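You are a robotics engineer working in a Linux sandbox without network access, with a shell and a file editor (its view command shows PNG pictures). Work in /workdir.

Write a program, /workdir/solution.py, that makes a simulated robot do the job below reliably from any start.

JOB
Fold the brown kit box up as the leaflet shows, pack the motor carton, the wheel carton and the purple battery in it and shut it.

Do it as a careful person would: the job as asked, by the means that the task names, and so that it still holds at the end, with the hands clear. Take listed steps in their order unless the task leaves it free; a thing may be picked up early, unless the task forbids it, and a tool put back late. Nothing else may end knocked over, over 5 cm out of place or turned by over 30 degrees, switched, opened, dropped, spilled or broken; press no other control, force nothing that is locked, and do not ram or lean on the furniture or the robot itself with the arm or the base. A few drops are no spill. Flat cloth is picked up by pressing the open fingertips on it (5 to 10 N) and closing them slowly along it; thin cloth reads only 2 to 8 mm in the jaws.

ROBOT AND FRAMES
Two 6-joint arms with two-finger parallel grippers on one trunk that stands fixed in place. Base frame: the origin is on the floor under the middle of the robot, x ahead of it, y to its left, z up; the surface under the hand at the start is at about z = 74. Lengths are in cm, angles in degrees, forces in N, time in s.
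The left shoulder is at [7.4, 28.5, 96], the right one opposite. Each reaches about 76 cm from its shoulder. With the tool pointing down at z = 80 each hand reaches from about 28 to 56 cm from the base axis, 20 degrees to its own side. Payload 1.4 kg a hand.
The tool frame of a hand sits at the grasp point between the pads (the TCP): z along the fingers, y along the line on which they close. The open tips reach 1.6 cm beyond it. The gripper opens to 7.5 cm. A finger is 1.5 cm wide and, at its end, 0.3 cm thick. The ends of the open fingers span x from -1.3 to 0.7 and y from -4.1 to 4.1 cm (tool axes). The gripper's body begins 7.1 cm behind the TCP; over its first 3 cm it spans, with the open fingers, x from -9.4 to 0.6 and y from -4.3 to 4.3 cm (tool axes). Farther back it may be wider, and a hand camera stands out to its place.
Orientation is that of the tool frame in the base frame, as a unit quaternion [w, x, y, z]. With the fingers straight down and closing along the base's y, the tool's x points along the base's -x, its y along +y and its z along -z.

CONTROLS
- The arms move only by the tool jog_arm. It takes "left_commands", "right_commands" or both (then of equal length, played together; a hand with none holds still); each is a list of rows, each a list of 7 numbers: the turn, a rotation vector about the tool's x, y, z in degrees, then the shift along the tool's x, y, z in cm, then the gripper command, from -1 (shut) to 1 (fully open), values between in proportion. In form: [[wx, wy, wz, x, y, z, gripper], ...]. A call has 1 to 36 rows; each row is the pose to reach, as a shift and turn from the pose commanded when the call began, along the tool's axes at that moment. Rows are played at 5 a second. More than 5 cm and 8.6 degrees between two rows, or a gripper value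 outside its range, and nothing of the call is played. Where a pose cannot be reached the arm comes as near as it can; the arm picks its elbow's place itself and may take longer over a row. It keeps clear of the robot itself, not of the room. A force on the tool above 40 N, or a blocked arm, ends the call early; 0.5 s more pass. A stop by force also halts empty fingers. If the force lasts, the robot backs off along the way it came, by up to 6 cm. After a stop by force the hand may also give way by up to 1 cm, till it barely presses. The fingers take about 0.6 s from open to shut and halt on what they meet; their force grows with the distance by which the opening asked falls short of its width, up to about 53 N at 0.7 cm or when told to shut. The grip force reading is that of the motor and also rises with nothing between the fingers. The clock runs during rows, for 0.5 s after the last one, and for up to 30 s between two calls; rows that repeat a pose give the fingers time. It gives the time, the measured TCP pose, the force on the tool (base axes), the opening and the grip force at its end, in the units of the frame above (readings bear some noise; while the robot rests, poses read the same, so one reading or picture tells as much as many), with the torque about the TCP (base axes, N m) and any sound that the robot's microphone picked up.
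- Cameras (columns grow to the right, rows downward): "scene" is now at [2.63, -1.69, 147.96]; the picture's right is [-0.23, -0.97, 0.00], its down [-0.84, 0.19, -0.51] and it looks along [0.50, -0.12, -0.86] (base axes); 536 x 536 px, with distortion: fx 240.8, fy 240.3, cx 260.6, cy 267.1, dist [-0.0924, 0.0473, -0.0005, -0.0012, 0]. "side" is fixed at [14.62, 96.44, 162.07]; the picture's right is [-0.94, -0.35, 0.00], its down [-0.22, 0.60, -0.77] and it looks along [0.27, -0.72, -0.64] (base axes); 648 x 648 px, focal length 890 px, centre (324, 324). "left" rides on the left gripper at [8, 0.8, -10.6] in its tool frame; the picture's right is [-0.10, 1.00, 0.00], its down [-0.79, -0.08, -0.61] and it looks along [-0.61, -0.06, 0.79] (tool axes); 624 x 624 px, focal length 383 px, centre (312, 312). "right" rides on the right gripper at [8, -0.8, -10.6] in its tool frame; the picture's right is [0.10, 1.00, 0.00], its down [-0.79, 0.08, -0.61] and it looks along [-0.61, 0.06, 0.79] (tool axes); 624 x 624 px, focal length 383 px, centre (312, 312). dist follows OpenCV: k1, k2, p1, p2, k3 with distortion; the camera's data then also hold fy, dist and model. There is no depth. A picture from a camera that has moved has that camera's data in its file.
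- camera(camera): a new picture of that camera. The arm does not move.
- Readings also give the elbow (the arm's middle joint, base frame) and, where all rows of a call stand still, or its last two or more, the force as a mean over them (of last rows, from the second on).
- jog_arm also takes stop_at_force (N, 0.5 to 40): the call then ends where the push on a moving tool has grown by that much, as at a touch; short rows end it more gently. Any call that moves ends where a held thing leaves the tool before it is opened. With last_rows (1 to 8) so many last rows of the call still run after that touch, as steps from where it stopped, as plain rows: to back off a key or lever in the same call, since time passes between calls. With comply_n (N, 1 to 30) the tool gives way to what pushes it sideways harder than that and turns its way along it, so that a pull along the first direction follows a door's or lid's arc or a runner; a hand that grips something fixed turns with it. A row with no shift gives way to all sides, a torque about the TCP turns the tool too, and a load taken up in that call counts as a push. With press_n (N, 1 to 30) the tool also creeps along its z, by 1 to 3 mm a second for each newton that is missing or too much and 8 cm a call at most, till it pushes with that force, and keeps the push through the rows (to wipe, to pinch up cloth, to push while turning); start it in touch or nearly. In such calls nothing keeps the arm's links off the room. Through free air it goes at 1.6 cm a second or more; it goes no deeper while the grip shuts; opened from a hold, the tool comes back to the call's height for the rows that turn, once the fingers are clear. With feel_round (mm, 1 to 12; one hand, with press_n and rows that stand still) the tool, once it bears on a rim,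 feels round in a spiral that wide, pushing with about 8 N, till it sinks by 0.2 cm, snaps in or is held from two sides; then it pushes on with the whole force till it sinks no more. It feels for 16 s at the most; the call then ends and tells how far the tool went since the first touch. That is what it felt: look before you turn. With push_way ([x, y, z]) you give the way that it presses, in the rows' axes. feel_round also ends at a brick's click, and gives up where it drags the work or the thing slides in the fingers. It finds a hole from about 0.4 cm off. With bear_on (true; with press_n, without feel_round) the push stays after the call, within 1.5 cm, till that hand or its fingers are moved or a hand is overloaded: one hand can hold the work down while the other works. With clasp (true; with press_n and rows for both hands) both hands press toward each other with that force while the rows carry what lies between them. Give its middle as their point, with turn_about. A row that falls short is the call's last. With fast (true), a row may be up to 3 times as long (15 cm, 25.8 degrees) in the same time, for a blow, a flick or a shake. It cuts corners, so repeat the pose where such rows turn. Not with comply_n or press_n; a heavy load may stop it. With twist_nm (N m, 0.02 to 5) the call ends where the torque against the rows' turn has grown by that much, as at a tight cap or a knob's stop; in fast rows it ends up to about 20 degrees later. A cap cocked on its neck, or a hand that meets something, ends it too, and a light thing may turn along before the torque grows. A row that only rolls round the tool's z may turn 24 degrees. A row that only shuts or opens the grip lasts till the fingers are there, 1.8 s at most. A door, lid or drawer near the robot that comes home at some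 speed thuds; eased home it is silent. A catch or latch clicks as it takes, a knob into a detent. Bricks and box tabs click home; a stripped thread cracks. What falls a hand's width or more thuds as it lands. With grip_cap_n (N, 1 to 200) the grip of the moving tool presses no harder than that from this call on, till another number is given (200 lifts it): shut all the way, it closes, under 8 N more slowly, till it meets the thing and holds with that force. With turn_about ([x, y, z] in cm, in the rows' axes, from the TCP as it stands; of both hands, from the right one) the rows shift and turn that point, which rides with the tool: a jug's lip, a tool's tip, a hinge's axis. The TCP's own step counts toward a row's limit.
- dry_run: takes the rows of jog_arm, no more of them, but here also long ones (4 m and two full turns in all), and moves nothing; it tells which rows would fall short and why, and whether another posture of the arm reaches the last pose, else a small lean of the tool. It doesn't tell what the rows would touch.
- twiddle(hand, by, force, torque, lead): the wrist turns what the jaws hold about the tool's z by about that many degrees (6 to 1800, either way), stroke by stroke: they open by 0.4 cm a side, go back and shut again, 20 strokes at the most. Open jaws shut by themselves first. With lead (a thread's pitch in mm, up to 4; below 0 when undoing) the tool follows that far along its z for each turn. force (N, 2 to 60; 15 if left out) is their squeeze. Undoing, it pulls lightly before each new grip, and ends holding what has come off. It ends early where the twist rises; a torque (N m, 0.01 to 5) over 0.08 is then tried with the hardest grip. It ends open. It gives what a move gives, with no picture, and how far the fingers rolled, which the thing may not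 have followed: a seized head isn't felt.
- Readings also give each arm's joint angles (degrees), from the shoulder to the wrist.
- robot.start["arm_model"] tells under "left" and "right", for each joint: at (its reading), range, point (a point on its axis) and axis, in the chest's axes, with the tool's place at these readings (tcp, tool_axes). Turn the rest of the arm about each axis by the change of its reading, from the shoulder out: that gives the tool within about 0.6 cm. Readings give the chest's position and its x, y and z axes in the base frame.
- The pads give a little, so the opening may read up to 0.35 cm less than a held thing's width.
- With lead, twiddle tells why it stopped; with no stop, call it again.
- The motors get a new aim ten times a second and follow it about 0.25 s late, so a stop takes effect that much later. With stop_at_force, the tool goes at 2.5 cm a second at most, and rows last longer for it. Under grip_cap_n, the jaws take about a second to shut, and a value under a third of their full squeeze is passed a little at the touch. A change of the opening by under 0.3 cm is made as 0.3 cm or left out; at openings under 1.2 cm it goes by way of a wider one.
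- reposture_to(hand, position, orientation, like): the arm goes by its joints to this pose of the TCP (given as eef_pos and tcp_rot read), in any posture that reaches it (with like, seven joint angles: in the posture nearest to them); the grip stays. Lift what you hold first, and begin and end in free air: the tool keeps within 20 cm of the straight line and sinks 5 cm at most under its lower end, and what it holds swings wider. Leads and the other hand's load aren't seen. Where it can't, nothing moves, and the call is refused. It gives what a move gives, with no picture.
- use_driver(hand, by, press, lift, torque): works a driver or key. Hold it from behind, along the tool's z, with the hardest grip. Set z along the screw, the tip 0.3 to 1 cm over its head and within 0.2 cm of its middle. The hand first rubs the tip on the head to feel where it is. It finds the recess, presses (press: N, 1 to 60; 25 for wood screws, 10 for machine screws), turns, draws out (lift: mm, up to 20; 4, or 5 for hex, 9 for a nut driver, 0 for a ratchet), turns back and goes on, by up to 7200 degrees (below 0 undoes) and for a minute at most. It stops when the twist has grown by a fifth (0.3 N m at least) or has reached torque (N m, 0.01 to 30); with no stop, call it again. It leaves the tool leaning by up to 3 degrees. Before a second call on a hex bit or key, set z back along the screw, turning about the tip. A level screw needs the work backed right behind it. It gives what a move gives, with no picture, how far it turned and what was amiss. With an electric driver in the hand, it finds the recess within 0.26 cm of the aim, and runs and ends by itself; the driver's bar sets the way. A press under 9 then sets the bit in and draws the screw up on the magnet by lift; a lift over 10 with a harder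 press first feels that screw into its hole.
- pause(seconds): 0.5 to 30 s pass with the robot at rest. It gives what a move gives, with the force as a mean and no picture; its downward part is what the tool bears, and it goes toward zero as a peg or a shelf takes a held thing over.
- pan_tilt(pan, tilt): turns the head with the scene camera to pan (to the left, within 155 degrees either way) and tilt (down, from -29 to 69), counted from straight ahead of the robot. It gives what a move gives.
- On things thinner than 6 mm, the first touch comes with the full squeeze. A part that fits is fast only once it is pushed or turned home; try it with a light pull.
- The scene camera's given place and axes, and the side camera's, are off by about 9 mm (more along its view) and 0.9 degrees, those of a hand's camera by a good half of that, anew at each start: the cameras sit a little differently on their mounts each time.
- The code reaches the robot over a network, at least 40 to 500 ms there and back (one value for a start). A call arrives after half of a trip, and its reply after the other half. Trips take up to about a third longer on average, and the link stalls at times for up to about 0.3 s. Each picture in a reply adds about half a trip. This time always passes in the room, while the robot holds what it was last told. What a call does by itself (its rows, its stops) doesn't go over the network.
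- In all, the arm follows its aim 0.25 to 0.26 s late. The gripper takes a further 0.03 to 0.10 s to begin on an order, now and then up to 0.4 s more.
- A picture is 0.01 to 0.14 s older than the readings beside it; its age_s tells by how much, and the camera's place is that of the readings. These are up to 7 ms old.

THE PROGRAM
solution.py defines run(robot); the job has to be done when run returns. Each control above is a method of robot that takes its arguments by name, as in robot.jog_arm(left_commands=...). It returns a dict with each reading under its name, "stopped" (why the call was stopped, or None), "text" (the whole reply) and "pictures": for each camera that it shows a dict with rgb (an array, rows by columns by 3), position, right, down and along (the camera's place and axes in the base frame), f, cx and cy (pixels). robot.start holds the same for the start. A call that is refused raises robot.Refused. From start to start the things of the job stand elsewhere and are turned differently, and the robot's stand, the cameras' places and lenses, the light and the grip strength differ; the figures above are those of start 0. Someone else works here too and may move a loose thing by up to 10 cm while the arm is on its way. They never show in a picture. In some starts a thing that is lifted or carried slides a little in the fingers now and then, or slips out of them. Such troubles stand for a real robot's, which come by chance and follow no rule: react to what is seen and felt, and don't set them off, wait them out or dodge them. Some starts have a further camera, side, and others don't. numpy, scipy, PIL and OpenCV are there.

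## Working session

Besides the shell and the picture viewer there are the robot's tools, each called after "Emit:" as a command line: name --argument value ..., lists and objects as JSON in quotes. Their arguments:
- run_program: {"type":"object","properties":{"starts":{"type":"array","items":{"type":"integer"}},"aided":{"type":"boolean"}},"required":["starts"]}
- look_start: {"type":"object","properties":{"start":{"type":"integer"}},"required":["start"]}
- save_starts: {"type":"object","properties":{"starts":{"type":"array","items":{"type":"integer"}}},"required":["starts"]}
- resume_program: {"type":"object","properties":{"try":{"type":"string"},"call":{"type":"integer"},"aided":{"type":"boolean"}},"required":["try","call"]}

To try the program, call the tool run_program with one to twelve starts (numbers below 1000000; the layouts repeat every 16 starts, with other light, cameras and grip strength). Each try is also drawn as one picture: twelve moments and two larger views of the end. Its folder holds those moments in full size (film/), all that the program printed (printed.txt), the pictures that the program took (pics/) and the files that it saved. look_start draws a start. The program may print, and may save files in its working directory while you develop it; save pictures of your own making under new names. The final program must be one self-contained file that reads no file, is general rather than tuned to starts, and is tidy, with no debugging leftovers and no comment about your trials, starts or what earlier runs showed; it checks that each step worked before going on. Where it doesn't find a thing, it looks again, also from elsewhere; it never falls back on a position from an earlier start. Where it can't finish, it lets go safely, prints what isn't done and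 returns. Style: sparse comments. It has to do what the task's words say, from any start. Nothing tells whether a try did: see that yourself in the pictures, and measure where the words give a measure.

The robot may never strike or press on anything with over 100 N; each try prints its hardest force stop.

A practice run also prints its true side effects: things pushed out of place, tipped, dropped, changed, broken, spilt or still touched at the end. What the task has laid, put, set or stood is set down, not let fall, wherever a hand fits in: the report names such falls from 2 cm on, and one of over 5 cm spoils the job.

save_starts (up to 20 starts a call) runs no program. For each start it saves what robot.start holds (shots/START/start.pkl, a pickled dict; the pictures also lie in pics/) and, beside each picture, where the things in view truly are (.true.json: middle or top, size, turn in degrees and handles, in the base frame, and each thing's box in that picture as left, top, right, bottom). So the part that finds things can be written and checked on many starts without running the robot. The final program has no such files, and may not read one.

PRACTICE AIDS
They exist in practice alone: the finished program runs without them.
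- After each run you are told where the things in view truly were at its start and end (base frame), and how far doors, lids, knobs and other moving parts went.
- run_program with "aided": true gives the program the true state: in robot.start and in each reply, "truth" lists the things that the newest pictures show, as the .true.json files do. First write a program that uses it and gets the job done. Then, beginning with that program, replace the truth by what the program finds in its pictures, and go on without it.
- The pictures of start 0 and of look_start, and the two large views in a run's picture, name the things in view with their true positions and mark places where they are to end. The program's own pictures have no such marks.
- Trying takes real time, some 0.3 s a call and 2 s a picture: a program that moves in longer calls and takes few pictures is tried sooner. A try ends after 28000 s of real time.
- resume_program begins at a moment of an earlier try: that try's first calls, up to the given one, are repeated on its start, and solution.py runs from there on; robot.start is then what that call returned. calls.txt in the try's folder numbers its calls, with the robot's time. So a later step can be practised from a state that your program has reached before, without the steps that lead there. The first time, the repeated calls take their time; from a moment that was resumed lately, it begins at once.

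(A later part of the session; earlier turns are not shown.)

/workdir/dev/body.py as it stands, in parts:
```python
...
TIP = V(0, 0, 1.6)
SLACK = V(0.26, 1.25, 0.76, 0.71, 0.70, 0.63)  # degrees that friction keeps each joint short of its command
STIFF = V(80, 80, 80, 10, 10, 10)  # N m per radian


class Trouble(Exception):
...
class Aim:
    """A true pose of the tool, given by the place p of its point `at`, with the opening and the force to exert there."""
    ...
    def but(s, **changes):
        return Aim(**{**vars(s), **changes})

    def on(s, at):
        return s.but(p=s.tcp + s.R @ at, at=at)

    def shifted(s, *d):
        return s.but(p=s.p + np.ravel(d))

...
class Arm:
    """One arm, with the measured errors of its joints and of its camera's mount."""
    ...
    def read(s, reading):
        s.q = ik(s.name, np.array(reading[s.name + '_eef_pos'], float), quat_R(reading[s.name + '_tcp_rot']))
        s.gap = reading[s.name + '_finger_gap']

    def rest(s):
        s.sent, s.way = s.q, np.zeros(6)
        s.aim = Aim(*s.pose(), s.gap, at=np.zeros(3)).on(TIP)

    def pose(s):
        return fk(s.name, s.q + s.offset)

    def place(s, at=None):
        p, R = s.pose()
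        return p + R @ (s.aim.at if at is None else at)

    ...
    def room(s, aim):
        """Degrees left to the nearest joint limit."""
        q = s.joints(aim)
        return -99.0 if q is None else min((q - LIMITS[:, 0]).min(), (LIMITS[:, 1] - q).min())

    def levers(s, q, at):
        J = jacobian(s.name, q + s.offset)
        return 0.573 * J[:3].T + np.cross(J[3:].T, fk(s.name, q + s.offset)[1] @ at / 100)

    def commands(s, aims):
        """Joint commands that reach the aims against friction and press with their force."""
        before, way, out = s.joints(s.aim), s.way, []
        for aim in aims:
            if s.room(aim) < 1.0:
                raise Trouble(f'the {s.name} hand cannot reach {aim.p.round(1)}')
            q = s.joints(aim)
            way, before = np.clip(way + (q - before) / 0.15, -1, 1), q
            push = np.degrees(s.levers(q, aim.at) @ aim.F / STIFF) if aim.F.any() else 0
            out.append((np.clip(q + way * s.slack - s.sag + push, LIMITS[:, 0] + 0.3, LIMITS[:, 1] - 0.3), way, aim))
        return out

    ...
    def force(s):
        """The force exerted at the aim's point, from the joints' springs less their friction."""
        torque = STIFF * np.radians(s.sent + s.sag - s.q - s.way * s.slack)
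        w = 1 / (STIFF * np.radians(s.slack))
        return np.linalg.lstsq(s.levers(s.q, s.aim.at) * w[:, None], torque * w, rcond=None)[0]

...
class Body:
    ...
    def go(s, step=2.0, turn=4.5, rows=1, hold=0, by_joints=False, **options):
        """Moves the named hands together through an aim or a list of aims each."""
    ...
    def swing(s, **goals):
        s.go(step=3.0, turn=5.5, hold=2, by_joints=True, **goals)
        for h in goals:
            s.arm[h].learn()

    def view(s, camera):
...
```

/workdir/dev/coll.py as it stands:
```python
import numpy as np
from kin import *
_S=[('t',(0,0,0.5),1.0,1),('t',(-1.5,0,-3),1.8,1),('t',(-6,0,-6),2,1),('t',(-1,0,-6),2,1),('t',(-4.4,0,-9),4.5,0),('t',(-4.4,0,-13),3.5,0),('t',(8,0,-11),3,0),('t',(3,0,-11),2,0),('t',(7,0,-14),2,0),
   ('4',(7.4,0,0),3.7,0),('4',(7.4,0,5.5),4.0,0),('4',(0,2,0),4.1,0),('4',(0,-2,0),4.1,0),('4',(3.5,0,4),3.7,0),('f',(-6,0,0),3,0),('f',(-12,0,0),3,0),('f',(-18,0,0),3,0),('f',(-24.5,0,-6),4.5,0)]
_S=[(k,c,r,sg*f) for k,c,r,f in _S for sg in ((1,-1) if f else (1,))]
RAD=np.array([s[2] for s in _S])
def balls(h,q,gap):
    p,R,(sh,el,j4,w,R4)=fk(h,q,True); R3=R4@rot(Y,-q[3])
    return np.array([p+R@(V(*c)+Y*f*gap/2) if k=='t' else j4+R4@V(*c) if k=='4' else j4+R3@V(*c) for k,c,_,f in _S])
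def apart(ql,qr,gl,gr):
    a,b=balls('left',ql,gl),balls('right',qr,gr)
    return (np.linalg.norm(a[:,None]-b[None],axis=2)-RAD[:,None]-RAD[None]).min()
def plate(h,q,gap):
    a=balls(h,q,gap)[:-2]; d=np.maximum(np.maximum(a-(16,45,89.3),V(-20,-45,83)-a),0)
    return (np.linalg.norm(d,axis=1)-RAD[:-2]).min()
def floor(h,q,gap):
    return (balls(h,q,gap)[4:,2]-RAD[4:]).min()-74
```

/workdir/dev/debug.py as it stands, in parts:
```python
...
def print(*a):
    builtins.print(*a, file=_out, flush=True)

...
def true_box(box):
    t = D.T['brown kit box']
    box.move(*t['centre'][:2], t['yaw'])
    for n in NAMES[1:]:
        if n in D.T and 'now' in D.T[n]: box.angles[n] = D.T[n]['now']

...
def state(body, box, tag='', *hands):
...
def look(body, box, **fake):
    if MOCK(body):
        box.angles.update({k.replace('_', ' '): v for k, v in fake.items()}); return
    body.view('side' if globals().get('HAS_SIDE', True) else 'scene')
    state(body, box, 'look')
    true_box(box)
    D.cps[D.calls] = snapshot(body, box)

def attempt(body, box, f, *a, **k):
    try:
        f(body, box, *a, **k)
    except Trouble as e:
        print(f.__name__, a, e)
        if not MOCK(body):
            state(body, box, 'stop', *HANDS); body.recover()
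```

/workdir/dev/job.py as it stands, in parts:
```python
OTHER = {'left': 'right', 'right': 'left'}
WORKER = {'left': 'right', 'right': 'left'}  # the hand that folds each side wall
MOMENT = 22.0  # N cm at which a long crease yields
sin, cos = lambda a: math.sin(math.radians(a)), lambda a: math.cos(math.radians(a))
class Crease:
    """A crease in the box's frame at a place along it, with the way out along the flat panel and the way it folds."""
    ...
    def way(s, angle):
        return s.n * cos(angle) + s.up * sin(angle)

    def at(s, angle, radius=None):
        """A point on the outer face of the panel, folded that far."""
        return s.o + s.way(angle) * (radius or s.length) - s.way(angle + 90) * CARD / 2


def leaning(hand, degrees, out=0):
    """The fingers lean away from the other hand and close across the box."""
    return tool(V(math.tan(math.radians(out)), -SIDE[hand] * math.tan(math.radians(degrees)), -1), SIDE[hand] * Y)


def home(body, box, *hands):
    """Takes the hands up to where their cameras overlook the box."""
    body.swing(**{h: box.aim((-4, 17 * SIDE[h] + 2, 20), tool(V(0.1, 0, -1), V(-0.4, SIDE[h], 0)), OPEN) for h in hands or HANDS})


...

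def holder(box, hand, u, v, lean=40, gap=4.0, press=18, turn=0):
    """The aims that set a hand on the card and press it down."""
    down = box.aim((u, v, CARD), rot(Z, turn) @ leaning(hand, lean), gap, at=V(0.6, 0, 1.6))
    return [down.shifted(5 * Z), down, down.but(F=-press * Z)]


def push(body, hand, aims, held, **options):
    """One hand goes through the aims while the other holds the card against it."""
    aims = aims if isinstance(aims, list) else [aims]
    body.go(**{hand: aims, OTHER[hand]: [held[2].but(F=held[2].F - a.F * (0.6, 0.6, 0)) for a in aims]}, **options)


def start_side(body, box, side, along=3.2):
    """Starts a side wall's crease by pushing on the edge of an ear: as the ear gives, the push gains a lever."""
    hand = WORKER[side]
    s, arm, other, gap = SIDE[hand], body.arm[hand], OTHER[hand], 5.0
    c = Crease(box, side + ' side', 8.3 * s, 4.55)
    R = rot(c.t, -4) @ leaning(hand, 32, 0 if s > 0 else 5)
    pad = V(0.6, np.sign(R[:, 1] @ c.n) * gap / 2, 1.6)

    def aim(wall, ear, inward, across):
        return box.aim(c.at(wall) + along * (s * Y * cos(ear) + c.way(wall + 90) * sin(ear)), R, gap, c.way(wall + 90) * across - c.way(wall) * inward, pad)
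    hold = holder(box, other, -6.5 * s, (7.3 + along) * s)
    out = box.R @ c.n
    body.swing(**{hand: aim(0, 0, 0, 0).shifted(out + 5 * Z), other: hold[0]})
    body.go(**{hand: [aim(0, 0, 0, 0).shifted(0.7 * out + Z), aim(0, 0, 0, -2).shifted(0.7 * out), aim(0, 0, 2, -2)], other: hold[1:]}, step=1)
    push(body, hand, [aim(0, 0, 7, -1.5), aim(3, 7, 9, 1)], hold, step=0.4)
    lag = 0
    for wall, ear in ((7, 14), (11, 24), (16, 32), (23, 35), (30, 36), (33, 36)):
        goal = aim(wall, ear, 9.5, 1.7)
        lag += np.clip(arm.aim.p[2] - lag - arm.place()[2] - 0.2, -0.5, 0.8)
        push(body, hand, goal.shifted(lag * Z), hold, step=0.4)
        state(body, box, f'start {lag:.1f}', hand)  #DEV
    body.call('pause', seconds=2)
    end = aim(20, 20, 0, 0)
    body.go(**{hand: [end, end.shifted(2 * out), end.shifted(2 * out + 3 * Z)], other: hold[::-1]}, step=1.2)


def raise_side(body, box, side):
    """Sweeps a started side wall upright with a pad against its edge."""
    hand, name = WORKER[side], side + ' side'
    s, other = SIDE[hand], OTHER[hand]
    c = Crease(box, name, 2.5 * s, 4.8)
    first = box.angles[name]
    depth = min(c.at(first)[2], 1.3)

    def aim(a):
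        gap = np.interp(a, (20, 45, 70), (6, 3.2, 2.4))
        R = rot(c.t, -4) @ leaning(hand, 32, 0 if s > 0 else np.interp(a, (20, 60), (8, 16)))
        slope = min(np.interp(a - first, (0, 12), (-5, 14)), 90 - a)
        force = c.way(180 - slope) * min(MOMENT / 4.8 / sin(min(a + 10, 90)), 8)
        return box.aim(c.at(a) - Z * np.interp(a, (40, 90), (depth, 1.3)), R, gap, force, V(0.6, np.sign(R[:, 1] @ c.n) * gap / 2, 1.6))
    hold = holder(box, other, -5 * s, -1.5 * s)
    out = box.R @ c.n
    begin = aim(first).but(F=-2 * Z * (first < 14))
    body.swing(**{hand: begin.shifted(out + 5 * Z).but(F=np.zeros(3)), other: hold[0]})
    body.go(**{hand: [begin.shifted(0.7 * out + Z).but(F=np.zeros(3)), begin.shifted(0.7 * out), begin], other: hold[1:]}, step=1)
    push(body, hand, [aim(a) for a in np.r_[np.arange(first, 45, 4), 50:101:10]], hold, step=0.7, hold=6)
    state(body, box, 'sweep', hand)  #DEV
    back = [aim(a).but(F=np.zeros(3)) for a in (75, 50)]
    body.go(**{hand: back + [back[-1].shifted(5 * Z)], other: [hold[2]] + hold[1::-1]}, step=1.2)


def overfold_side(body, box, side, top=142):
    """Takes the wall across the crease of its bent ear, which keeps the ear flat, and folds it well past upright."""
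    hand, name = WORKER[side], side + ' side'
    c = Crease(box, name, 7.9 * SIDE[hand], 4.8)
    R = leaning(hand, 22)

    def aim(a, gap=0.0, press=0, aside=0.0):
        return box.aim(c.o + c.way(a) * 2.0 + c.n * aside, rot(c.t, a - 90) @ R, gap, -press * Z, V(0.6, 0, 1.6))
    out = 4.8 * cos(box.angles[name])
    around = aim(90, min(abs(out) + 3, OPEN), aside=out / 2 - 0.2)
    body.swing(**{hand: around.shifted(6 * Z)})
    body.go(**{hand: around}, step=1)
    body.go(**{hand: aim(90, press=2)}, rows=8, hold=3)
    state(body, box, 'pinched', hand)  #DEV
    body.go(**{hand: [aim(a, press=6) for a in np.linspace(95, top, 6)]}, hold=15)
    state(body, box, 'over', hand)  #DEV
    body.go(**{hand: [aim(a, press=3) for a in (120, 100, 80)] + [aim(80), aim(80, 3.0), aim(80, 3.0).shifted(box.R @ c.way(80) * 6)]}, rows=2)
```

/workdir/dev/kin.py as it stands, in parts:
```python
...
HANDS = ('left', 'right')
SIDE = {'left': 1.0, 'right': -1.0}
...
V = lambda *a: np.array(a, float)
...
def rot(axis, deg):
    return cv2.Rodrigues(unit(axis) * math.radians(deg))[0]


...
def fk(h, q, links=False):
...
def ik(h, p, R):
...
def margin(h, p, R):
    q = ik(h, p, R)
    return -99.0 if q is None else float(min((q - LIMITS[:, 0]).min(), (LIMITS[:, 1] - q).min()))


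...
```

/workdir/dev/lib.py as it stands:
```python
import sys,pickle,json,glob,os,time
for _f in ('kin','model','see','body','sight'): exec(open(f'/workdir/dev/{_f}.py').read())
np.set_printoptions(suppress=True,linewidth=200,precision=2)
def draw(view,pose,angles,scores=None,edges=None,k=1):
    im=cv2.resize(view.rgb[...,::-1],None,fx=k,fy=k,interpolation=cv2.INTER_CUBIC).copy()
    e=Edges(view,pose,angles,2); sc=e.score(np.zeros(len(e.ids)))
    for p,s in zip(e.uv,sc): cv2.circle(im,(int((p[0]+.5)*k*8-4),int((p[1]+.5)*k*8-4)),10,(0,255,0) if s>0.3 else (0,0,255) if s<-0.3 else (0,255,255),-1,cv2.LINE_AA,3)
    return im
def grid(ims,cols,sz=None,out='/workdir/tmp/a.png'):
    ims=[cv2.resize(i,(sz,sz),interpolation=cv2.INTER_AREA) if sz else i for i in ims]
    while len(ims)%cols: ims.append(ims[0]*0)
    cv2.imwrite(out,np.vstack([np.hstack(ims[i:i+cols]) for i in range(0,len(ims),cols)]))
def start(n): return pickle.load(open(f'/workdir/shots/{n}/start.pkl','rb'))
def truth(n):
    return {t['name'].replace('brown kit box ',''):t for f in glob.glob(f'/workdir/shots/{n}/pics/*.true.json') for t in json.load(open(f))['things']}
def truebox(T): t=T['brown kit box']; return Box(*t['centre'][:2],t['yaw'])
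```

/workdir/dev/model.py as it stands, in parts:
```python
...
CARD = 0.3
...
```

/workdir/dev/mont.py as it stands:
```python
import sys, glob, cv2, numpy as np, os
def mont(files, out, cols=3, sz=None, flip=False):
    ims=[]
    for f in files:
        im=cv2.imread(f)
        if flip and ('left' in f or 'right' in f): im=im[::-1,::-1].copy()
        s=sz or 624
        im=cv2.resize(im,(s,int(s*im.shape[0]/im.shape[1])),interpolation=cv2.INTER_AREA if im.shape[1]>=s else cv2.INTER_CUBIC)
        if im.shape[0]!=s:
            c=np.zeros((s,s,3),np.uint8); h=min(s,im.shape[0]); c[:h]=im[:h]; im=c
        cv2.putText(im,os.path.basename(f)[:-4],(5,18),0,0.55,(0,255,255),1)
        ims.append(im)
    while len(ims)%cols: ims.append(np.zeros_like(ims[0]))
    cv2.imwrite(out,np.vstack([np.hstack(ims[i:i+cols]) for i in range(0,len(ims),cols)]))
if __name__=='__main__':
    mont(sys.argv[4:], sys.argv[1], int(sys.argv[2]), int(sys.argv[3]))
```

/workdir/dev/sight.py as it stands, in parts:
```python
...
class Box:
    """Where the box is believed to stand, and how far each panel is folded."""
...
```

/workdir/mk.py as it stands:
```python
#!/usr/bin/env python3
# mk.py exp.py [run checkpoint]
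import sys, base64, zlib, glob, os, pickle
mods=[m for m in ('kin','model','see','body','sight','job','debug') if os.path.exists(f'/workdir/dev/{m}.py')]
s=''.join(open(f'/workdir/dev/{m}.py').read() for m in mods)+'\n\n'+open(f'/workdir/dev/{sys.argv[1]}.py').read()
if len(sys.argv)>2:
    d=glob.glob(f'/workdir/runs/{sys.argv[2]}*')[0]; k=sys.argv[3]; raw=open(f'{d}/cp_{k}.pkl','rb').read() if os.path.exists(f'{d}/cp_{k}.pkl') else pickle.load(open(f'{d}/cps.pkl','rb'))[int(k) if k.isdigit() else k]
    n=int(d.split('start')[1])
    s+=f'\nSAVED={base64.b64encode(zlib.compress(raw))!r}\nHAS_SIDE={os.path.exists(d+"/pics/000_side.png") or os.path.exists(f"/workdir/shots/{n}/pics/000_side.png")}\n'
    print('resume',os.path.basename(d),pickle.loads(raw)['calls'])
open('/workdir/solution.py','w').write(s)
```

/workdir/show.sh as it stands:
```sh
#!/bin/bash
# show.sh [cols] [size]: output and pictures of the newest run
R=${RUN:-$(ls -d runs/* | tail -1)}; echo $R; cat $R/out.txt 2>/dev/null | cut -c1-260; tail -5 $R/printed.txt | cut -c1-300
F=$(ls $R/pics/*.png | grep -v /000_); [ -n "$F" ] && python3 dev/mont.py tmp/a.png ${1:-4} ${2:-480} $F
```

```bash
cd /workdir; cat > tmp/h1.py <<'E'
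exec(open('/workdir/dev/lib.py').read()); exec(open('/workdir/dev/job.py').read())
sys.path.insert(0,'/workdir/dev'); import coll
box=Box(38.5,12,0)
A={h:Arm(h,start(11)) for h in HANDS}
def sent(h,a):
    q=ik(h,a.tcp,a.R)
    return (None,None) if q is None else (q,q+np.degrees(A[h].levers(q,a.at)@a.F/STIFF))
for side in ('left','right'):
    hand=WORKER[side]; s=SIDE[hand]; other=OTHER[hand]
    c=Crease(box,side+' side',8.3*s,4.55)
    for plean,pout in ((32,0 if s>0 else 5),(32,15),(20,10)):
        R=rot(c.t,-4)@leaning(hand,plean,pout); pad=V(.6,np.sign(R[:,1]@c.n)*2.5,1.6)
        P=[sent(hand,box.aim(c.at(w)+3.2*(s*Y*cos(e)+c.way(w+90)*sin(e)),R,5,c.way(w+90)*1.7-c.way(w)*9.5,pad)) for w,e in ((3,7),(33,36))]
        res=[]
        for lean in (0,10,20,30,40):
          for turn in (-60,-30,0,30,60):
            for u in (3,6.5):
              a=holder(box,other,-u*s,10.5*s,lean=lean,turn=turn,press=17)[2]; a=a.but(F=a.F+c.n*4)
              q,qs=sent(other,a)
              if q is None or A[other].room(a)<5: continue
              f=lambda qa,qb: coll.apart(*((qa,qb,5,4) if hand=='left' else (qb,qa,4,5)))
              act=min(f(p[0],q) for p in P); cmd=min(f(p[1],qs) for p in P)
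              if act>3 and cmd>1 and min(coll.plate(other,q,4),coll.plate(other,qs,4))>1: res.append((round(np.linalg.norm(fk(other,q)[0]-fk(other,qs)[0]),1),lean,turn,u,round(act,1),round(cmd,1),(qs-q).round(1)))
        print(side,plean,pout,'pusher lag',[round(np.linalg.norm(fk(hand,p[0])[0]-fk(hand,p[1])[0]),1) for p in P])
        for r in sorted(res,key=lambda r:r[0])[:3]: print('   ',*r)
E
python3 tmp/h1.py
```

```text
left 32 5 pusher lag [np.float64(7.4), np.float64(5.2)]
    7.4 0 30 6.5 4.6 1.7 [ 0.8  6.1  3.1  0.1 -4.4  1. ]
    8.8 10 30 6.5 6.3 1.5 [ 0.8  6.1  3.6  4.4 -3.2  1. ]
    9.1 40 -30 6.5 8.9 2.0 [0.8 6.1 3.6 4.3 6.  1. ]
left 32 15 pusher lag [np.float64(6.7), np.float64(4.4)]
    6.9 0 30 3 6.3 1.4 [ 0.8  5.8  3.1 -0.2 -4.3  1. ]
    7.4 0 30 6.5 5.0 3.8 [ 0.8  6.1  3.1  0.1 -4.4  1. ]
    8.1 0 0 6.5 5.7 2.9 [ 0.8  6.1  3.3  1.3 -6.4  1.1]
left 20 10 pusher lag [np.float64(6.5), np.float64(4.6)]
    8.8 10 30 6.5 6.0 2.1 [ 0.8  6.1  3.6  4.4 -3.2  1. ]
    9.1 40 -30 6.5 9.0 2.6 [0.8 6.1 3.6 4.3 6.  1. ]
    12.0 40 0 6.5 7.4 1.5 [ 0.8  6.1  4.2 11.1  4.   1.1]
right 32 0 pusher lag [np.float64(7.7), np.float64(8.2)]
    10.7 30 -60 6.5 7.6 3.3 [-1.5  6.6  3.5  4.5  1.2 -0.6]
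    11.3 30 -30 6.5 7.4 2.7 [-1.5  6.6  3.5  5.8  3.5 -1. ]
    12.2 40 -60 6.5 9.3 6.4 [-1.5  6.6  3.7  8.  -0.4 -0.6]
right 32 15 pusher lag [np.float64(8.1), np.float64(9.6)]
    10.7 30 -60 6.5 5.5 1.3 [-1.5  6.6  3.5  4.5  1.2 -0.6]
    12.2 40 -60 6.5 6.9 4.4 [-1.5  6.6  3.7  8.  -0.4 -0.6]
    13.3 40 -30 6.5 6.2 2.9 [-1.5  6.6  3.7 10.   3.3 -1. ]
right 20 10 pusher lag [np.float64(8.3), np.float64(9.4)]
    10.7 30 -60 6.5 6.4 1.8 [-1.5  6.6  3.5  4.5  1.2 -0.6]
    12.2 40 -60 6.5 7.8 5.1 [-1.5  6.6  3.7  8.  -0.4 -0.6]
    12.7 40 -60 3 4.5 1.5 [-1.5  6.8  3.7  8.1 -0.2 -0.6]
```

```bash
cd /workdir; python3 - <<'E'
s=open('dev/job.py').read()
a,b=s.index('def holder'),s.index('def start_side')
s=s[:a]+'''def holder(box, hand, u, v, lean=40, turn=0, force=(0, 0, -15), gap=4.0):
    """The aims that set a hand on the card and press it down."""
    down = box.aim((u, v, CARD), rot(Z, turn) @ leaning(hand, lean), gap, at=V(0.6, 0, 1.6))
    return [down.shifted(5 * Z), down, down.but(F=0.6 * force[2] * Z), down.but(F=box.R @ force)]


'''+s[b:]
s=s.replace("hold = holder(box, other, -6.5 * s, (7.3 + along) * s)","hold = holder(box, other, -6.5 * s, (7.3 + along) * s, 35, -40, (4 * s, 0, -17))")
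s=s.replace("push(body, hand, [aim(0, 0, 7, -1.5), aim(3, 7, 9, 1)], hold, step=0.4)","body.go(**{hand: [aim(0, 0, 7, -1.5), aim(3, 7, 9, 1)]}, step=0.4)")
s=s.replace("push(body, hand, goal.shifted(lag * Z), hold, step=0.4)","body.go(**{hand: goal.shifted(lag * Z)}, step=0.4)")
s=s.replace("[aim(0, 0, 0, 0).shifted(0.7 * out + Z), aim(0, 0, 0, -2).shifted(0.7 * out), aim(0, 0, 2, -2)]","[aim(0, 0, 0, 0).shifted(0.7 * out + Z), aim(0, 0, 0, -3).shifted(0.7 * out), aim(0, 0, 2, -3)]")
s=s.replace("hold = holder(box, other, -5 * s, -1.5 * s)","hold = holder(box, other, -5 * s, -1.5 * s, 38, -25 if s > 0 else -5, (2.5 * s, 0, -16))")
s=s.replace("push(body, hand, [aim(a) for a in np.r_[np.arange(first, 45, 4), 50:101:10]], hold, step=0.7, hold=6)","body.go(**{hand: [aim(a) for a in np.r_[np.arange(first, 45, 4), 50:101:10]]}, step=0.7, hold=6)")
s=s.replace("other: [hold[2]] + hold[1::-1]}","other: hold[2::-1]}")
s=s.replace("other: hold[::-1]}","other: hold[2::-1]}")
s=s.replace("R = leaning(hand, 22)","R = leaning(hand, 22 if hand == 'left' else 30)")
open('dev/job.py','w').write(s)
E
./mk.py e36 049 34; python3 dev/mock.py 11
```

```text
resume 049_start11 34
mock ok 103
  near start_side:751:right arms/sent/plate/table/joint/bend [  9.7   7.6   4.4   3.4  35.2 -13.6]
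  near start_side:756:right arms/sent/plate/table/joint/bend [  8.    5.8   4.4   3.4  35.3 -14.5]
  near raise_side:782:left arms/sent/plate/table/joint/bend [ 7.9  1.4  4.3  2.7 45.5 -7.6]
```

Emit:
resume_program --try "049_start11" --call 34 --aided true

```text
start 11: the program ran to its end; ended at 211 s after 52 calls; force stops 0; side effects: none; picture: runs/063_start11/film.png
truly, at the start (base frame, cm): brown kit box middle [38.7, 5.2, 74.1], turned 9.0 degrees; motor carton middle [48.6, -21.8, 75.9], turned -85.0 degrees; brown kit box inside top [38.7, 5.4, 74.3], turned 9.0 degrees; wheel carton middle [41.2, -22.2, 75.6], turned -85.0 degrees; purple battery middle [33.7, -22.6, 75.2], turned -90.0 degrees; blue parts tray middle [41.2, -22.2, 74.6], turned -87.0 degrees; brown kit box inner wall middle [41.3, -11.1, 74.1], turned to 0.0 degrees (shut 90.0, open 0.0); brown kit box left side middle [27.3, 3.4, 74.1], turned to 0.0 degrees (shut 90.0, open 0.0); brown kit box left front ear middle [29.0, -7.7, 74.1], turned to -0.0 degrees (shut 90.0, open 0.0); brown kit box wall top middle [40.9, -8.4, 74.1], turned to -0.0 degrees (shut 90.0, open 0.0); brown kit box front wall middle [40.4, -5.7, 74.1], turned to -0.0 degrees (shut 90.0, open 0.0); brown kit box left back ear middle [25.6, 14.3, 74.1], turned to 0.0 degrees (shut 90.0, open 0.0); brown kit box back wall middle [37.0, 16.2, 74.1], turned to -0.0 degrees (shut 90.0, open 0.0); brown kit box right front ear middle [51.9, -4.1, 74.1], turned to -0.0 degrees (shut 90.0, open 0.0); brown kit box left lid wing middle [24.9, 25.3, 74.1], turned to 0.0 degrees (shut 90.0, open 0.0); brown kit box right side middle [50.1, 7.0, 74.1], turned to 0.0 degrees (shut 90.0,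 open 0.0)
truly, at the end (base frame, cm): brown kit box middle [39.8, 10.1, 74.1], turned 3.0 degrees; motor carton middle [48.6, -21.8, 75.9], turned -85.0 degrees; brown kit box inside top [39.8, 10.3, 74.3], turned 3.0 degrees; wheel carton middle [41.2, -22.2, 75.6], turned -85.0 degrees; purple battery middle [33.7, -22.6, 75.2], turned -90.0 degrees; brown kit box lid middle [38.7, 31.7, 74.1], turned to 0.0 degrees (shut 90.0, open 0.0); brown kit box inner wall middle [40.6, -6.4, 74.2], turned to 0.0 degrees (shut 90.0, open 0.0); brown kit box wall top middle [40.4, -3.7, 74.2], turned to 0.3 degrees (shut 90.0, open 0.0); brown kit box front wall middle [40.3, -1.0, 74.2], turned to 0.2 degrees (shut 90.0, open 0.0); brown kit box left lid wing middle [28.2, 31.5, 74.2], turned to 0.3 degrees (shut 90.0, open 0.0); brown kit box back wall middle [39.2, 21.2, 74.1], turned to -0.0 degrees (shut 90.0, open 0.0); brown kit box left front ear middle [28.8, -1.7, 74.4], turned to 5.0 degrees (shut 90.0, open 0.0); brown kit box left back ear middle [27.7, 20.5, 74.2], turned to 0.1 degrees (shut 90.0, open 0.0); brown kit box lid flap middle [38.3, 41.8, 74.2], turned to 0.4 degrees (shut 90.0, open 0.0); brown kit box right lid wing middle [49.3, 32.5, 74.2], turned to 0.4 degrees (shut 90.0, open 0.0); brown kit box right front ear middle [51.8, -0.6, 74.2], turned to 0.2 degrees (shut 90.0, open 0.0)
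truly, parts that move: brown kit box inner wall turns from 90 (shut) to 0 (open) degrees: 0 at the start, 0 to 0 on the way, 0 at the end; brown kit box left side turns from 90 (shut) to 0 (open) degrees: 0 at the start, -0.1 to 9.8 on the way, 0.2 at the end; brown kit box left front ear turns from 90 (shut) to 0 (open) degrees: -0 at the start, -0 to 22.8 on the way, 5 at the end; brown kit box wall top turns from 90 (shut) to 0 (open) degrees: -0 at the start, -0 to 0.3 on the way, 0.3 at the end; brown kit box front wall turns from 90 (shut) to 0 (open) degrees: -0 at the start, -0 to 0.2 on the way, 0.2 at the end; brown kit box left back ear turns from 90 (shut) to 0 (open) degrees: 0 at the start, 0 to 0.1 on the way, 0.1 at the end; brown kit box back wall turns from 90 (shut) to 0 (open) degrees: -0 at the start, -0 to 0.1 on the way, -0 at the end; brown kit box right front ear turns from 90 (shut) to 0 (open) degrees: -0 at the start, -0 to 0.2 on the way, 0.2 at the end
```

```bash
cd /workdir; ./show.sh 4 400
```

```text
runs/063_start11
[38 111s] start 0.1: box 0.0 0.1 0.2 y0 t0 | LFE 8 LS 3 | r -13.2,-12.0,1.1 e 0.4,-0.6,-0.3 F 9,2,-2 g 5.1/4
[39 112s] start 0.1: box 0.0 0.1 0.2 y0 t0 | LFE 14 LS 6 | r -13.1,-11.9,1.8 e 0.3,-0.7,-0.5 F 8,1,-1 g 5.1/4
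[40 113s] start 0.3: box 0.1 0.1 0.2 y0 t0 | LFE 23 LS 10 | r -13.0,-11.7,2.7 e 0.1,-0.7,-0.6 F 8,1,-1 g 5.1/4
[41 114s] start 0.4: box 0.1 0.1 0.2 y0 t0 | LFE 5 | r -6.5,-9.7,6.4 e 6.1,1.2,2.6 F 3,3,-6 g 5.0/0
[42 115s] start -0.1: box 0.1 0.1 0.2 y0 t0 | LFE 5 | r -6.6,-10.2,5.5 e 5.7,0.7,1.8 F 1,-1,0 g 5.0/0
[43 116s] start -0.6: box 0.1 0.1 0.2 y0 t0 | LFE 5 | r -6.7,-10.4,5.0 e 5.3,0.5,1.5 F 1,-1,1 g 5.0/0
[46 122s] look: box 0.1 0.1 0.2 y0 t0 | LFE 5
[50 131s] start 0.4: box 0.0 0.0 0.1 y0 t0 | RBE 14 RS 7 LFE 5 | l 12.8,11.8,1.3 e -0.8,0.4,-0.4 F -9,-1,-0 g 5.1/4
[51 132s] start 0.2: box 0.0 0.0 0.1 y0 t0 | RBE 20 RS 10 LFE 5 | l 12.6,11.7,1.8 e -0.8,0.5,-0.5 F -9,-1,-2 g 5.1/5
[52 133s] start 0.3: box 0.0 0.0 0.1 y0 t0 | RBE 6 LFE 5 | l 6.4,11.7,1.9 e -6.7,0.7,-1.3 F -3,-1,1 g 5.0/0
[53 134s] start 1.1: box 0.0 0.0 0.1 y0 t0 | RBE 6 LFE 5 | l 3.7,11.8,2.6 e -9.0,0.9,-2.0 F 0,-1,2 g 5.0/0
[54 136s] start 1.8: box 0.0 0.0 0.1 y0 t0 | RBE 6 LFE 5 | l 3.3,11.9,3.4 e -8.9,1.0,-2.3 F -0,-1,-0 g 5.0/0
[55 137s] start 2.1: box 0.0 0.0 0.1 y0 t0 | RBE 6 LFE 5 | l 3.1,11.9,3.8 e -8.9,1.0,-2.4 F -0,-1,-1 g 5.0/0
[58 143s] look: box 0.0 0.0 0.2 y0 t0 | RBE 6 LFE 5
[61 154s] sweep: box 0.0 0.0 0.1 y0 t0 | LFE 5 RBE 6 | l 4.1,3.2,2.3 e -4.4,0.7,-1.3 F -0,-0,-0 g 2.4/0
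[63 157s] look: box 0.0 0.0 0.1 y0 t0 | LFE 5 RBE 6
[66 169s] sweep: box 0.2 -0.0 0.1 y0 t0 | RBE 6 LFE 5 | r -5.9,-2.3,4.8 e 2.6,0.2,1.2 F 2,1,-3 g 2.4/0
[68 172s] look: box 0.2 -0.0 0.1 y0 t0 | LFE 5 RBE 6
[72 182s] pinched: box 0.0 0.0 0.1 y0 t0 | RBE 6 | l 8.5,8.2,1.2 e -0.6,0.3,-1.0 F -0,-0,-0 g 0.0/39
[73 190s] over: box 0.3 -0.1 0.1 y0 t0 | RBE 6 | l 6.4,8.7,0.1 e -1.1,0.8,-1.2 F 2,-1,-7 g 0.0/39
[75 195s] look: box 0.4 -0.2 0.1 y0 t0 | RBE 6 LFE 5
[79 204s] pinched: box 0.0 0.0 0.1 y0 t0 | LFE 5 | r -9.7,-8.3,1.5 e -0.5,-0.4,-0.7 F -0,-1,1 g 0.0/41
overfold_side ('left',) the right hand cannot reach [32.6  1.8 75.4]
[79 204s] stop: box 0.0 0.0 0.1 y0 t0 | LFE 5 | l -4.0,18.9,20.2 e -0.0,-0.1,0.2 F 0,0,-2 g 7.5/0 | r -9.7,-8.3,1.5 e -0.5,-0.4,-0.7 F -0,-1,1 g 0.0/41
[83 208s] look: box 0.0 0.0 0.1 y0 t0 | LFE 5
```

```bash
cd /workdir; python3 - <<'E'
s=open('dev/job.py').read()
a,b=s.index('def start_side'),s.index('def raise_side')
s=s[:a]+'''def start_side(body, box, side, along=2.9):
    """Starts a side wall's crease by pushing on the edge of an ear: bent up, the ear is a lever."""
    hand = WORKER[side]
    s, arm, other, gap = SIDE[hand], body.arm[hand], OTHER[hand], 5.0
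    c = Crease(box, side + ' side', 8.3 * s, 4.55)
    R = rot(c.t, -10) @ leaning(hand, 32)
    pad = V(0.6, np.sign(R[:, 1] @ c.n) * gap / 2, 1.6)

    def aim(wall, ear, inward, across, below=0.0):
        edge = c.at(wall) + along * (s * Y * cos(ear) + c.way(wall + 90) * sin(ear))
        return box.aim(edge - below * Z, R, gap, c.way(wall + 90) * across - c.way(wall) * inward, pad)
    hold = holder(box, other, -6.5 * s, (7.3 + along) * s, 35, -40, (4 * s, 0, -17))
    out = box.R @ c.n
    engage = [aim(0, 0, 0, 0).shifted(0.8 * out + Z), aim(0, 0, 0, -3).shifted(0.8 * out), aim(0, 0, 2, -3), aim(0, 0, 7, -1.5)]
    body.swing(**{hand: aim(0, 0, 0, 0).shifted(out + 5 * Z), other: hold[0]})
    body.go(**{hand: engage[:3], other: hold[1:]}, step=1)
    if box.angles[EAR[side]] < 12:
        body.go(**{hand: [engage[3], aim(3, 7, 7, 1), aim(8, 24, 6, 2), aim(10, 45, 5, 2)]}, step=0.8, hold=3)
        state(body, box, 'ear', hand)  #DEV
        body.go(**{hand: [aim(10, 45, 0, 0).shifted(0.5 * Z), aim(10, 45, 0, 0).shifted(2 * out)] + engage[:3]}, step=1.2)
        state(body, box, 'again', hand)  #DEV
    body.go(**{hand: [engage[3], aim(6, 20, 9, 1, 0.7)]}, step=0.5)
    lag = 0
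    for wall, ear in ((12, 30), (20, 36), (30, 38), (40, 38)):
        goal = aim(wall, ear, 9, 1.7, 0.7)
        lag += np.clip(arm.aim.p[2] - lag - arm.place()[2] - 0.2, -0.5, 0.8)
        body.go(**{hand: goal.shifted(lag * Z)}, step=0.5, hold=5 * (wall == 40))
        state(body, box, f'start {lag:.1f}', hand)  #DEV
    end = aim(20, 20, 0, 0)
    body.go(**{hand: [end, end.shifted(2 * out), end.shifted(2 * out + 3 * Z)], other: hold[2::-1]}, step=1.2)


'''+s[b:]
s=s.replace("MOMENT =","EAR = {'left': 'left front ear', 'right': 'right back ear'}  # and the ear on that hand's side\nMOMENT =")
open('dev/job.py','w').write(s)
E
./mk.py e36 049 34; python3 dev/mock.py 11; python3 - <<'E'
exec(open('/workdir/dev/lib.py').read()); exec(open('/workdir/dev/job.py').read())
for x in (37,40.5):
  box=Box(x,12,0)
  for lean in (10,20,30,40,50):
    c=Crease(box,'left side',-7.9,4.8); R=leaning('right',lean)
    print(x,lean,[round(margin('right',a.tcp,a.R)) for a in (box.aim(c.o+c.way(t)*2,rot(c.t,t-90)@R,at=V(.6,0,1.6)) for t in (80,100,120,130,142))], ik('right',*(lambda a:(a.tcp,a.R))(box.aim(c.o+c.way(142)*2,rot(c.t,52)@R,at=V(.6,0,1.6)))))
E
```

```text
resume 049_start11 34
mock ok 111
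  near start_side:759:right arms/sent/plate/table/joint/bend [  9.1   7.6   4.4   3.4  29.9 -13.6]
  near start_side:764:right arms/sent/plate/table/joint/bend [  8.2   6.8   4.4   3.4  29.5 -13.8]
  near raise_side:789:left arms/sent/plate/table/joint/bend [ 7.9  1.4  4.3  2.7 45.5 -7.6]
37 10 [62, 42, 16, -4, -99] None
37 20 [61, 56, 32, 16, -99] None
37 30 [50, 62, 47, 32, 10] [ 37.77  74.76  51.17  77.69  35.59 -49.61]
37 40 [41, 55, 40, 34, 27] [ 35.34  65.55  71.38  57.41  29.13 -42.98]
37 50 [33, 47, 34, 28, 21] [ 33.2   58.48  89.05  33.1   23.31 -31.59]
40.5 10 [60, 37, 5, -99, -99] None
40.5 20 [66, 51, 23, 1, -99] None
40.5 30 [56, 61, 38, 21, -99] None
40.5 40 [47, 54, 40, 34, 17] [ 32.94  74.46  52.89  71.08  29.81 -47.67]
40.5 50 [39, 47, 34, 28, 21] [ 30.79  65.18  74.43  46.58  23.46 -37.65]
```

```bash
cd /workdir; python3 - <<'E'
exec(open('/workdir/dev/lib.py').read()); exec(open('/workdir/dev/job.py').read())
sys.path.insert(0,'/workdir/dev'); import coll
for h,v in (('left',-7.9),('right',-7.9),('left',7.9)):
 for x,y in ((37,12),(40.5,12),(39,18)):
  box=Box(x,y,0)
  for lean in (10,20,30,40):
    c=Crease(box,'left side',v,4.8); R=leaning(h,lean)
    A=[box.aim(c.o+c.way(t)*2.4,rot(c.t,t-90)@R,at=V(.6,0,1.6)) for t in (80,110,130,142)]
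    m=[round(margin(h,a.tcp,a.R)) for a in A]
    if min(m)>3: print(h,v,x,y,lean,m,round(coll.floor(h,ik(h,A[-1].tcp,A[-1].R),0),1))
E
```

```text
left -7.9 37 12 30 [34, 53, 30, 10] 3.1
left -7.9 37 12 40 [26, 45, 35, 21] 1.6
left -7.9 40.5 12 40 [33, 44, 32, 10] 1.6
left -7.9 39 18 40 [23, 44, 29, 10] 1.6
right -7.9 37 12 30 [50, 54, 31, 9] 3.1
right -7.9 37 12 40 [41, 47, 34, 27] 1.6
right -7.9 40.5 12 40 [47, 46, 34, 15] 1.6
right -7.9 39 18 40 [57, 49, 34, 23] 1.6
left 7.9 37 12 30 [17, 40, 20, 5] 3.1
left 7.9 37 12 40 [16, 34, 21, 6] 1.6
```

```bash
cd /workdir; sed -i "s/R = leaning(hand, 22 if hand == 'left' else 30)/R = leaning(hand, 22 if hand == 'left' else 38)/; s/c.o + c.way(a) \* 2.0 + c.n/c.o + c.way(a) * 2.3 + c.n/" dev/job.py; ./mk.py e36 049 34; python3 dev/mock.py 11
```

```text
resume 049_start11 34
mock ok 125
  near start_side:759:right arms/sent/plate/table/joint/bend [  9.1   7.6   4.4   3.4  29.9 -13.6]
  near start_side:764:right arms/sent/plate/table/joint/bend [  8.2   6.8   4.4   3.4  29.5 -13.8]
  near raise_side:789:left arms/sent/plate/table/joint/bend [ 7.9  1.4  4.3  2.7 45.5 -7.6]
```

Emit:
resume_program --try "049_start11" --call 34 --aided true

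```text
start 11: the program ran to its end; ended at 214 s after 50 calls; force stops 0; side effects: none; picture: runs/064_start11/film.png
truly, at the start (base frame, cm): brown kit box middle [38.7, 5.2, 74.1], turned 9.0 degrees; motor carton middle [48.6, -21.8, 75.9], turned -85.0 degrees; brown kit box inside top [38.7, 5.4, 74.3], turned 9.0 degrees; wheel carton middle [41.2, -22.2, 75.6], turned -85.0 degrees; purple battery middle [33.7, -22.6, 75.2], turned -90.0 degrees; blue parts tray middle [41.2, -22.2, 74.6], turned -87.0 degrees; brown kit box inner wall middle [41.3, -11.1, 74.1], turned to 0.0 degrees (shut 90.0, open 0.0); brown kit box left side middle [27.3, 3.4, 74.1], turned to 0.0 degrees (shut 90.0, open 0.0); brown kit box left front ear middle [29.0, -7.7, 74.1], turned to -0.0 degrees (shut 90.0, open 0.0); brown kit box wall top middle [40.9, -8.4, 74.1], turned to -0.0 degrees (shut 90.0, open 0.0); brown kit box front wall middle [40.4, -5.7, 74.1], turned to -0.0 degrees (shut 90.0, open 0.0); brown kit box left back ear middle [25.6, 14.3, 74.1], turned to 0.0 degrees (shut 90.0, open 0.0); brown kit box back wall middle [37.0, 16.2, 74.1], turned to -0.0 degrees (shut 90.0, open 0.0); brown kit box right front ear middle [51.9, -4.1, 74.1], turned to -0.0 degrees (shut 90.0, open 0.0); brown kit box left lid wing middle [24.9, 25.3, 74.1], turned to 0.0 degrees (shut 90.0, open 0.0); brown kit box right side middle [50.1, 7.0, 74.1], turned to 0.0 degrees (shut 90.0, open 0.0)
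truly, at the end (base frame, cm): brown kit box middle [41.4, 9.8, 74.1], turned 5.0 degrees; motor carton middle [48.6, -21.8, 75.9], turned -85.0 degrees; brown kit box inside top [41.4, 9.9, 74.3], turned 5.0 degrees; wheel carton middle [41.2, -22.2, 75.6], turned -85.0 degrees; purple battery middle [33.7, -22.6, 75.2], turned -90.0 degrees; brown kit box inner wall middle [42.7, -6.7, 74.2], turned to 0.2 degrees (shut 90.0, open 0.0); brown kit box wall top middle [42.5, -4.0, 74.2], turned to 0.8 degrees (shut 90.0, open 0.0); brown kit box lid middle [39.6, 31.3, 74.1], turned to -0.0 degrees (shut 90.0, open 0.0); brown kit box front wall middle [42.3, -1.3, 74.2], turned to 0.0 degrees (shut 90.0, open 0.0); brown kit box left front ear middle [30.8, -2.3, 74.9], turned to 13.6 degrees (shut 90.0, open 0.0); brown kit box left lid wing middle [29.1, 30.8, 74.2], turned to 0.8 degrees (shut 90.0, open 0.0); brown kit box back wall middle [40.5, 20.8, 74.1], turned to 0.0 degrees (shut 90.0, open 0.0); brown kit box right front ear middle [51.9, -0.7, 76.5], turned to -1.1 degrees (shut 90.0, open 0.0); brown kit box left back ear middle [29.0, 19.8, 74.2], turned to 0.0 degrees (shut 90.0, open 0.0); brown kit box right back ear middle [50.1, 21.5, 76.5], turned to -0.8 degrees (shut 90.0, open 0.0); brown kit box lid flap middle [38.8, 41.4, 74.2], turned to 0.4 degrees (shut 90.0, open 0.0)
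truly, parts that move: brown kit box inner wall turns from 90 (shut) to 0 (open) degrees: 0 at the start, 0 to 0.2 on the way, 0.2 at the end; brown kit box left side turns from 90 (shut) to 0 (open) degrees: 0 at the start, 0 to 14.8 on the way, 1.5 at the end; brown kit box left front ear turns from 90 (shut) to 0 (open) degrees: -0 at the start, -0 to 33.6 on the way, 13.6 at the end; brown kit box wall top turns from 90 (shut) to 0 (open) degrees: -0 at the start, -0 to 0.8 on the way, 0.8 at the end; brown kit box front wall turns from 90 (shut) to 0 (open) degrees: -0 at the start, -0 to 0.6 on the way, 0 at the end; brown kit box left back ear turns from 90 (shut) to 0 (open) degrees: 0 at the start, 0 to 0.1 on the way, 0 at the end; brown kit box back wall turns from 90 (shut) to 0 (open) degrees: -0 at the start, -0.4 to 0.2 on the way, 0 at the end; brown kit box right front ear turns from 90 (shut) to 0 (open) degrees: -0 at the start, -11.8 to 0.2 on the way, -1.1 at the end
```

```bash
cd /workdir; ./show.sh 4 400
```

```text
runs/064_start11
[37 111s] ear: box 0.0 0.1 0.2 y0 t0 | LFE 25 LS 6 | r -13.3,-11.2,2.4 e 0.0,-0.8,-0.4 F 5,3,-2 g 5.0/3
[38 114s] again: box 0.0 0.1 0.2 y0 t0 | LFE 5 | r -14.9,-11.9,0.0 e -1.2,-0.7,0.0 F 5,3,-9 g 5.0/2
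[40 116s] start 0.1: box 0.1 0.1 0.2 y-1 t0 | LFE 12 LS 4 | r -13.2,-11.6,1.1 e 0.1,-0.8,-0.6 F 8,1,0 g 5.1/4
[41 118s] start 0.4: box 0.2 0.1 0.2 y-1 t0 | LFE 24 LS 9 | r -13.0,-11.4,2.2 e -0.1,-0.8,-0.7 F 8,-0,2 g 5.1/4
[42 118s] start 0.5: box 0.2 0.1 0.2 y-1 t0 | LFE 28 LS 12 | r -12.8,-11.3,2.7 e -0.5,-0.8,-0.9 F 8,-3,6 g 5.1/4
[43 120s] start 0.7: box 0.1 -0.0 0.2 y0 t0 | LFE 34 LS 15 | r -12.6,-11.4,3.2 e -1.0,-0.9,-1.2 F 8,-3,6 g 5.1/4
[45 124s] look: box 0.0 0.0 0.2 y0 t0 | LFE 14 LS 1
[48 133s] ear: box 0.0 0.0 0.1 y0 t0 | RBE 38 LS 1 RS 7 LFE 14 | l 12.8,11.0,2.5 e -0.5,0.6,-0.3 F -5,-2,-1 g 5.0/3
[49 136s] again: box 0.0 0.0 0.1 y0 t0 | RBE 12 LS 1 LFE 14 | l 13.9,11.2,-0.2 e 0.2,-0.0,-0.2 F -2,0,-1 g 5.0/0
[51 138s] start 0.2: box 0.0 0.0 0.1 y0 t0 | RBE 26 LS 1 RS 8 LFE 14 | l 12.6,10.9,1.0 e -0.7,0.1,-0.8 F -9,0,1 g 5.1/4
[52 139s] start 0.6: box 0.0 0.0 0.1 y0 t0 | RBE 39 LS 1 RS 16 LFE 14 | l 12.2,10.7,2.0 e -0.6,0.0,-1.1 F -9,0,1 g 5.1/4
[53 141s] start 0.9: box 0.0 0.0 0.1 y0 t0 | RBE 42 LS 1 RS 28 LFE 14 | l 11.6,10.6,2.8 e -0.6,0.0,-1.2 F -9,0,-0 g 5.1/4
[54 143s] start 1.0: box 0.0 0.0 0.1 y0 t0 | RBE 59 LS 1 RS 42 LFE 14 | l 10.4,10.8,3.6 e -1.2,0.2,-0.9 F -7,-0,-3 g 5.0/3
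[56 146s] look: box 0.0 0.0 0.1 y0 t0 | RBE 29 LS 1 RS 20 LFE 14
[59 157s] sweep: box 0.0 0.0 0.1 y0 t0 | RS 91 LS 1 RBE 29 LFE 14 | l 8.6,2.7,3.3 e 0.2,0.2,-0.3 F -5,-1,-2 g 2.4/2
[61 160s] look: box 0.1 0.1 0.2 y0 t0 | RS 47 LS 1 RBE 29 LFE 14
[64 172s] sweep: box 0.6 -0.2 0.1 y2 t0 | RS 47 LS 2 RBE 28 LFE 14 FW 1 | r -5.8,-2.4,4.6 e 2.6,0.1,1.0 F -0,-1,1 g 2.4/0
[66 175s] look: box 0.6 -0.2 0.1 y2 t0 | RS 47 LS 2 RBE 28 LFE 14 FW 1
[70 185s] pinched: box -0.9 -0.0 0.1 y0 t0 | RBE 28 RS 71 | l 9.2,7.9,2.9 e 0.1,0.0,0.5 F 0,-1,-6 g 0.8/7
[71 192s] over: box 1.3 -0.2 0.2 y-1 t0 | RBE -14 RS 142 LS 2 RFE -12 LLW 1 LFE 14 | l 7.5,7.8,1.9 e 0.1,-0.1,0.3 F 2,-0,-8 g 0.3/16
[73 197s] look: box 1.6 -0.4 0.1 y0 t0 | RBE -1 RS 79 RFE -1 LFE 14 WT 1
[77 207s] pinched: box 0.0 0.0 0.1 y0 t0 | LFE 14 LS 2 WT 1 RFE -1 RS 79 LLW 1 | r -9.8,-8.4,1.8 e -0.7,-0.5,-0.6 F 0,-1,1 g 0.0/41
overfold_side ('left',) the right hand cannot reach [34.8  1.3 75.6]
[77 207s] stop: box 0.0 0.0 0.1 y0 t0 | LFE 14 LS 2 WT 1 RFE -1 RS 79 LLW 1 | l -4.1,18.8,20.3 e -0.1,-0.2,0.3 F 0,1,-2 g 7.5/0 | r -9.8,-8.4,1.8 e -0.7,-0.5,-0.6 F 0,-1,1 g 0.0/41
[81 211s] look: box 0.0 0.0 0.1 y0 t0 | LFE 14 WT 1 LS 2 RFE -1 RS 79
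```

```bash
cd /workdir; python3 - <<'E'
s=open('dev/body.py').read()
s=s.replace("# N m per radian\n","# N m per radian\nFLEX = 0.1  # share of a joint's give under load that its reading does not show\n")
s=s.replace('''    def pose(s):
        return fk(s.name, s.q + s.offset)
''','''    def strain(s):
        """Degrees by which the load keeps each joint from its command."""
        return s.sent + s.sag - s.q - s.way * s.slack

    def pose(s):
        return fk(s.name, s.q + s.offset - FLEX * s.strain())
''')
s=s.replace("push = np.degrees(s.levers(q, aim.at) @ aim.F / STIFF) if","push = np.degrees(s.levers(q, aim.at) @ aim.F / STIFF) * (1 + FLEX) if")
s=s.replace("torque = STIFF * np.radians(s.sent + s.sag - s.q - s.way * s.slack)","torque = STIFF * np.radians(s.strain())")
s=s.replace("s.aim = Aim(*s.pose(), s.gap, at=np.zeros(3)).on(TIP)","s.aim = Aim(*fk(s.name, s.q + s.offset), s.gap, at=np.zeros(3)).on(TIP)")
open('dev/body.py','w').write(s)
s=open('dev/job.py').read()
s=s.replace("((12, 30), (20, 36), (30, 38), (40, 38))","((12, 32), (20, 42), (30, 45), (42, 45))").replace("wall == 40","wall == 42")
s=s.replace("- arm.place()[2] - 0.2, -0.5, 0.8)","- arm.place()[2], -0.5, 1.0)")
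open('dev/job.py','w').write(s)
E
cat > dev/e36.py <<'E'
def exp(body, box):
    true_box(box)
    for side in ('left', 'right'):
        attempt(body, box, start_side, side); look(body, box, **{side + '_side': 13})
    for side in ('right', 'left'):
        attempt(body, box, raise_side, side); look(body, box, **{side + '_side': 55})
    for side in ('left', 'right'):
        home(body, box)
        attempt(body, box, overfold_side, side); look(body, box, **{side + '_side': 75})
    home(body, box); body.view('left'); body.view('right')
E
./mk.py e36 049 34; python3 dev/mock.py 11
```

```text
resume 049_start11 34
mock ok 126
  near start_side:764:right arms/sent/plate/table/joint/bend [  9.1   7.9   4.3   3.4  29.9 -15. ]
  near start_side:769:right arms/sent/plate/table/joint/bend [  7.8   6.    4.3   3.4  29.5 -15.1]
  near raise_side:794:right arms/sent/plate/table/joint/bend [  6.7   7.5   6.6   2.7  44.3 -12.7]
  near raise_side:794:left arms/sent/plate/table/joint/bend [ 7.9  1.5  4.3  2.7 45.5 -8.3]
```

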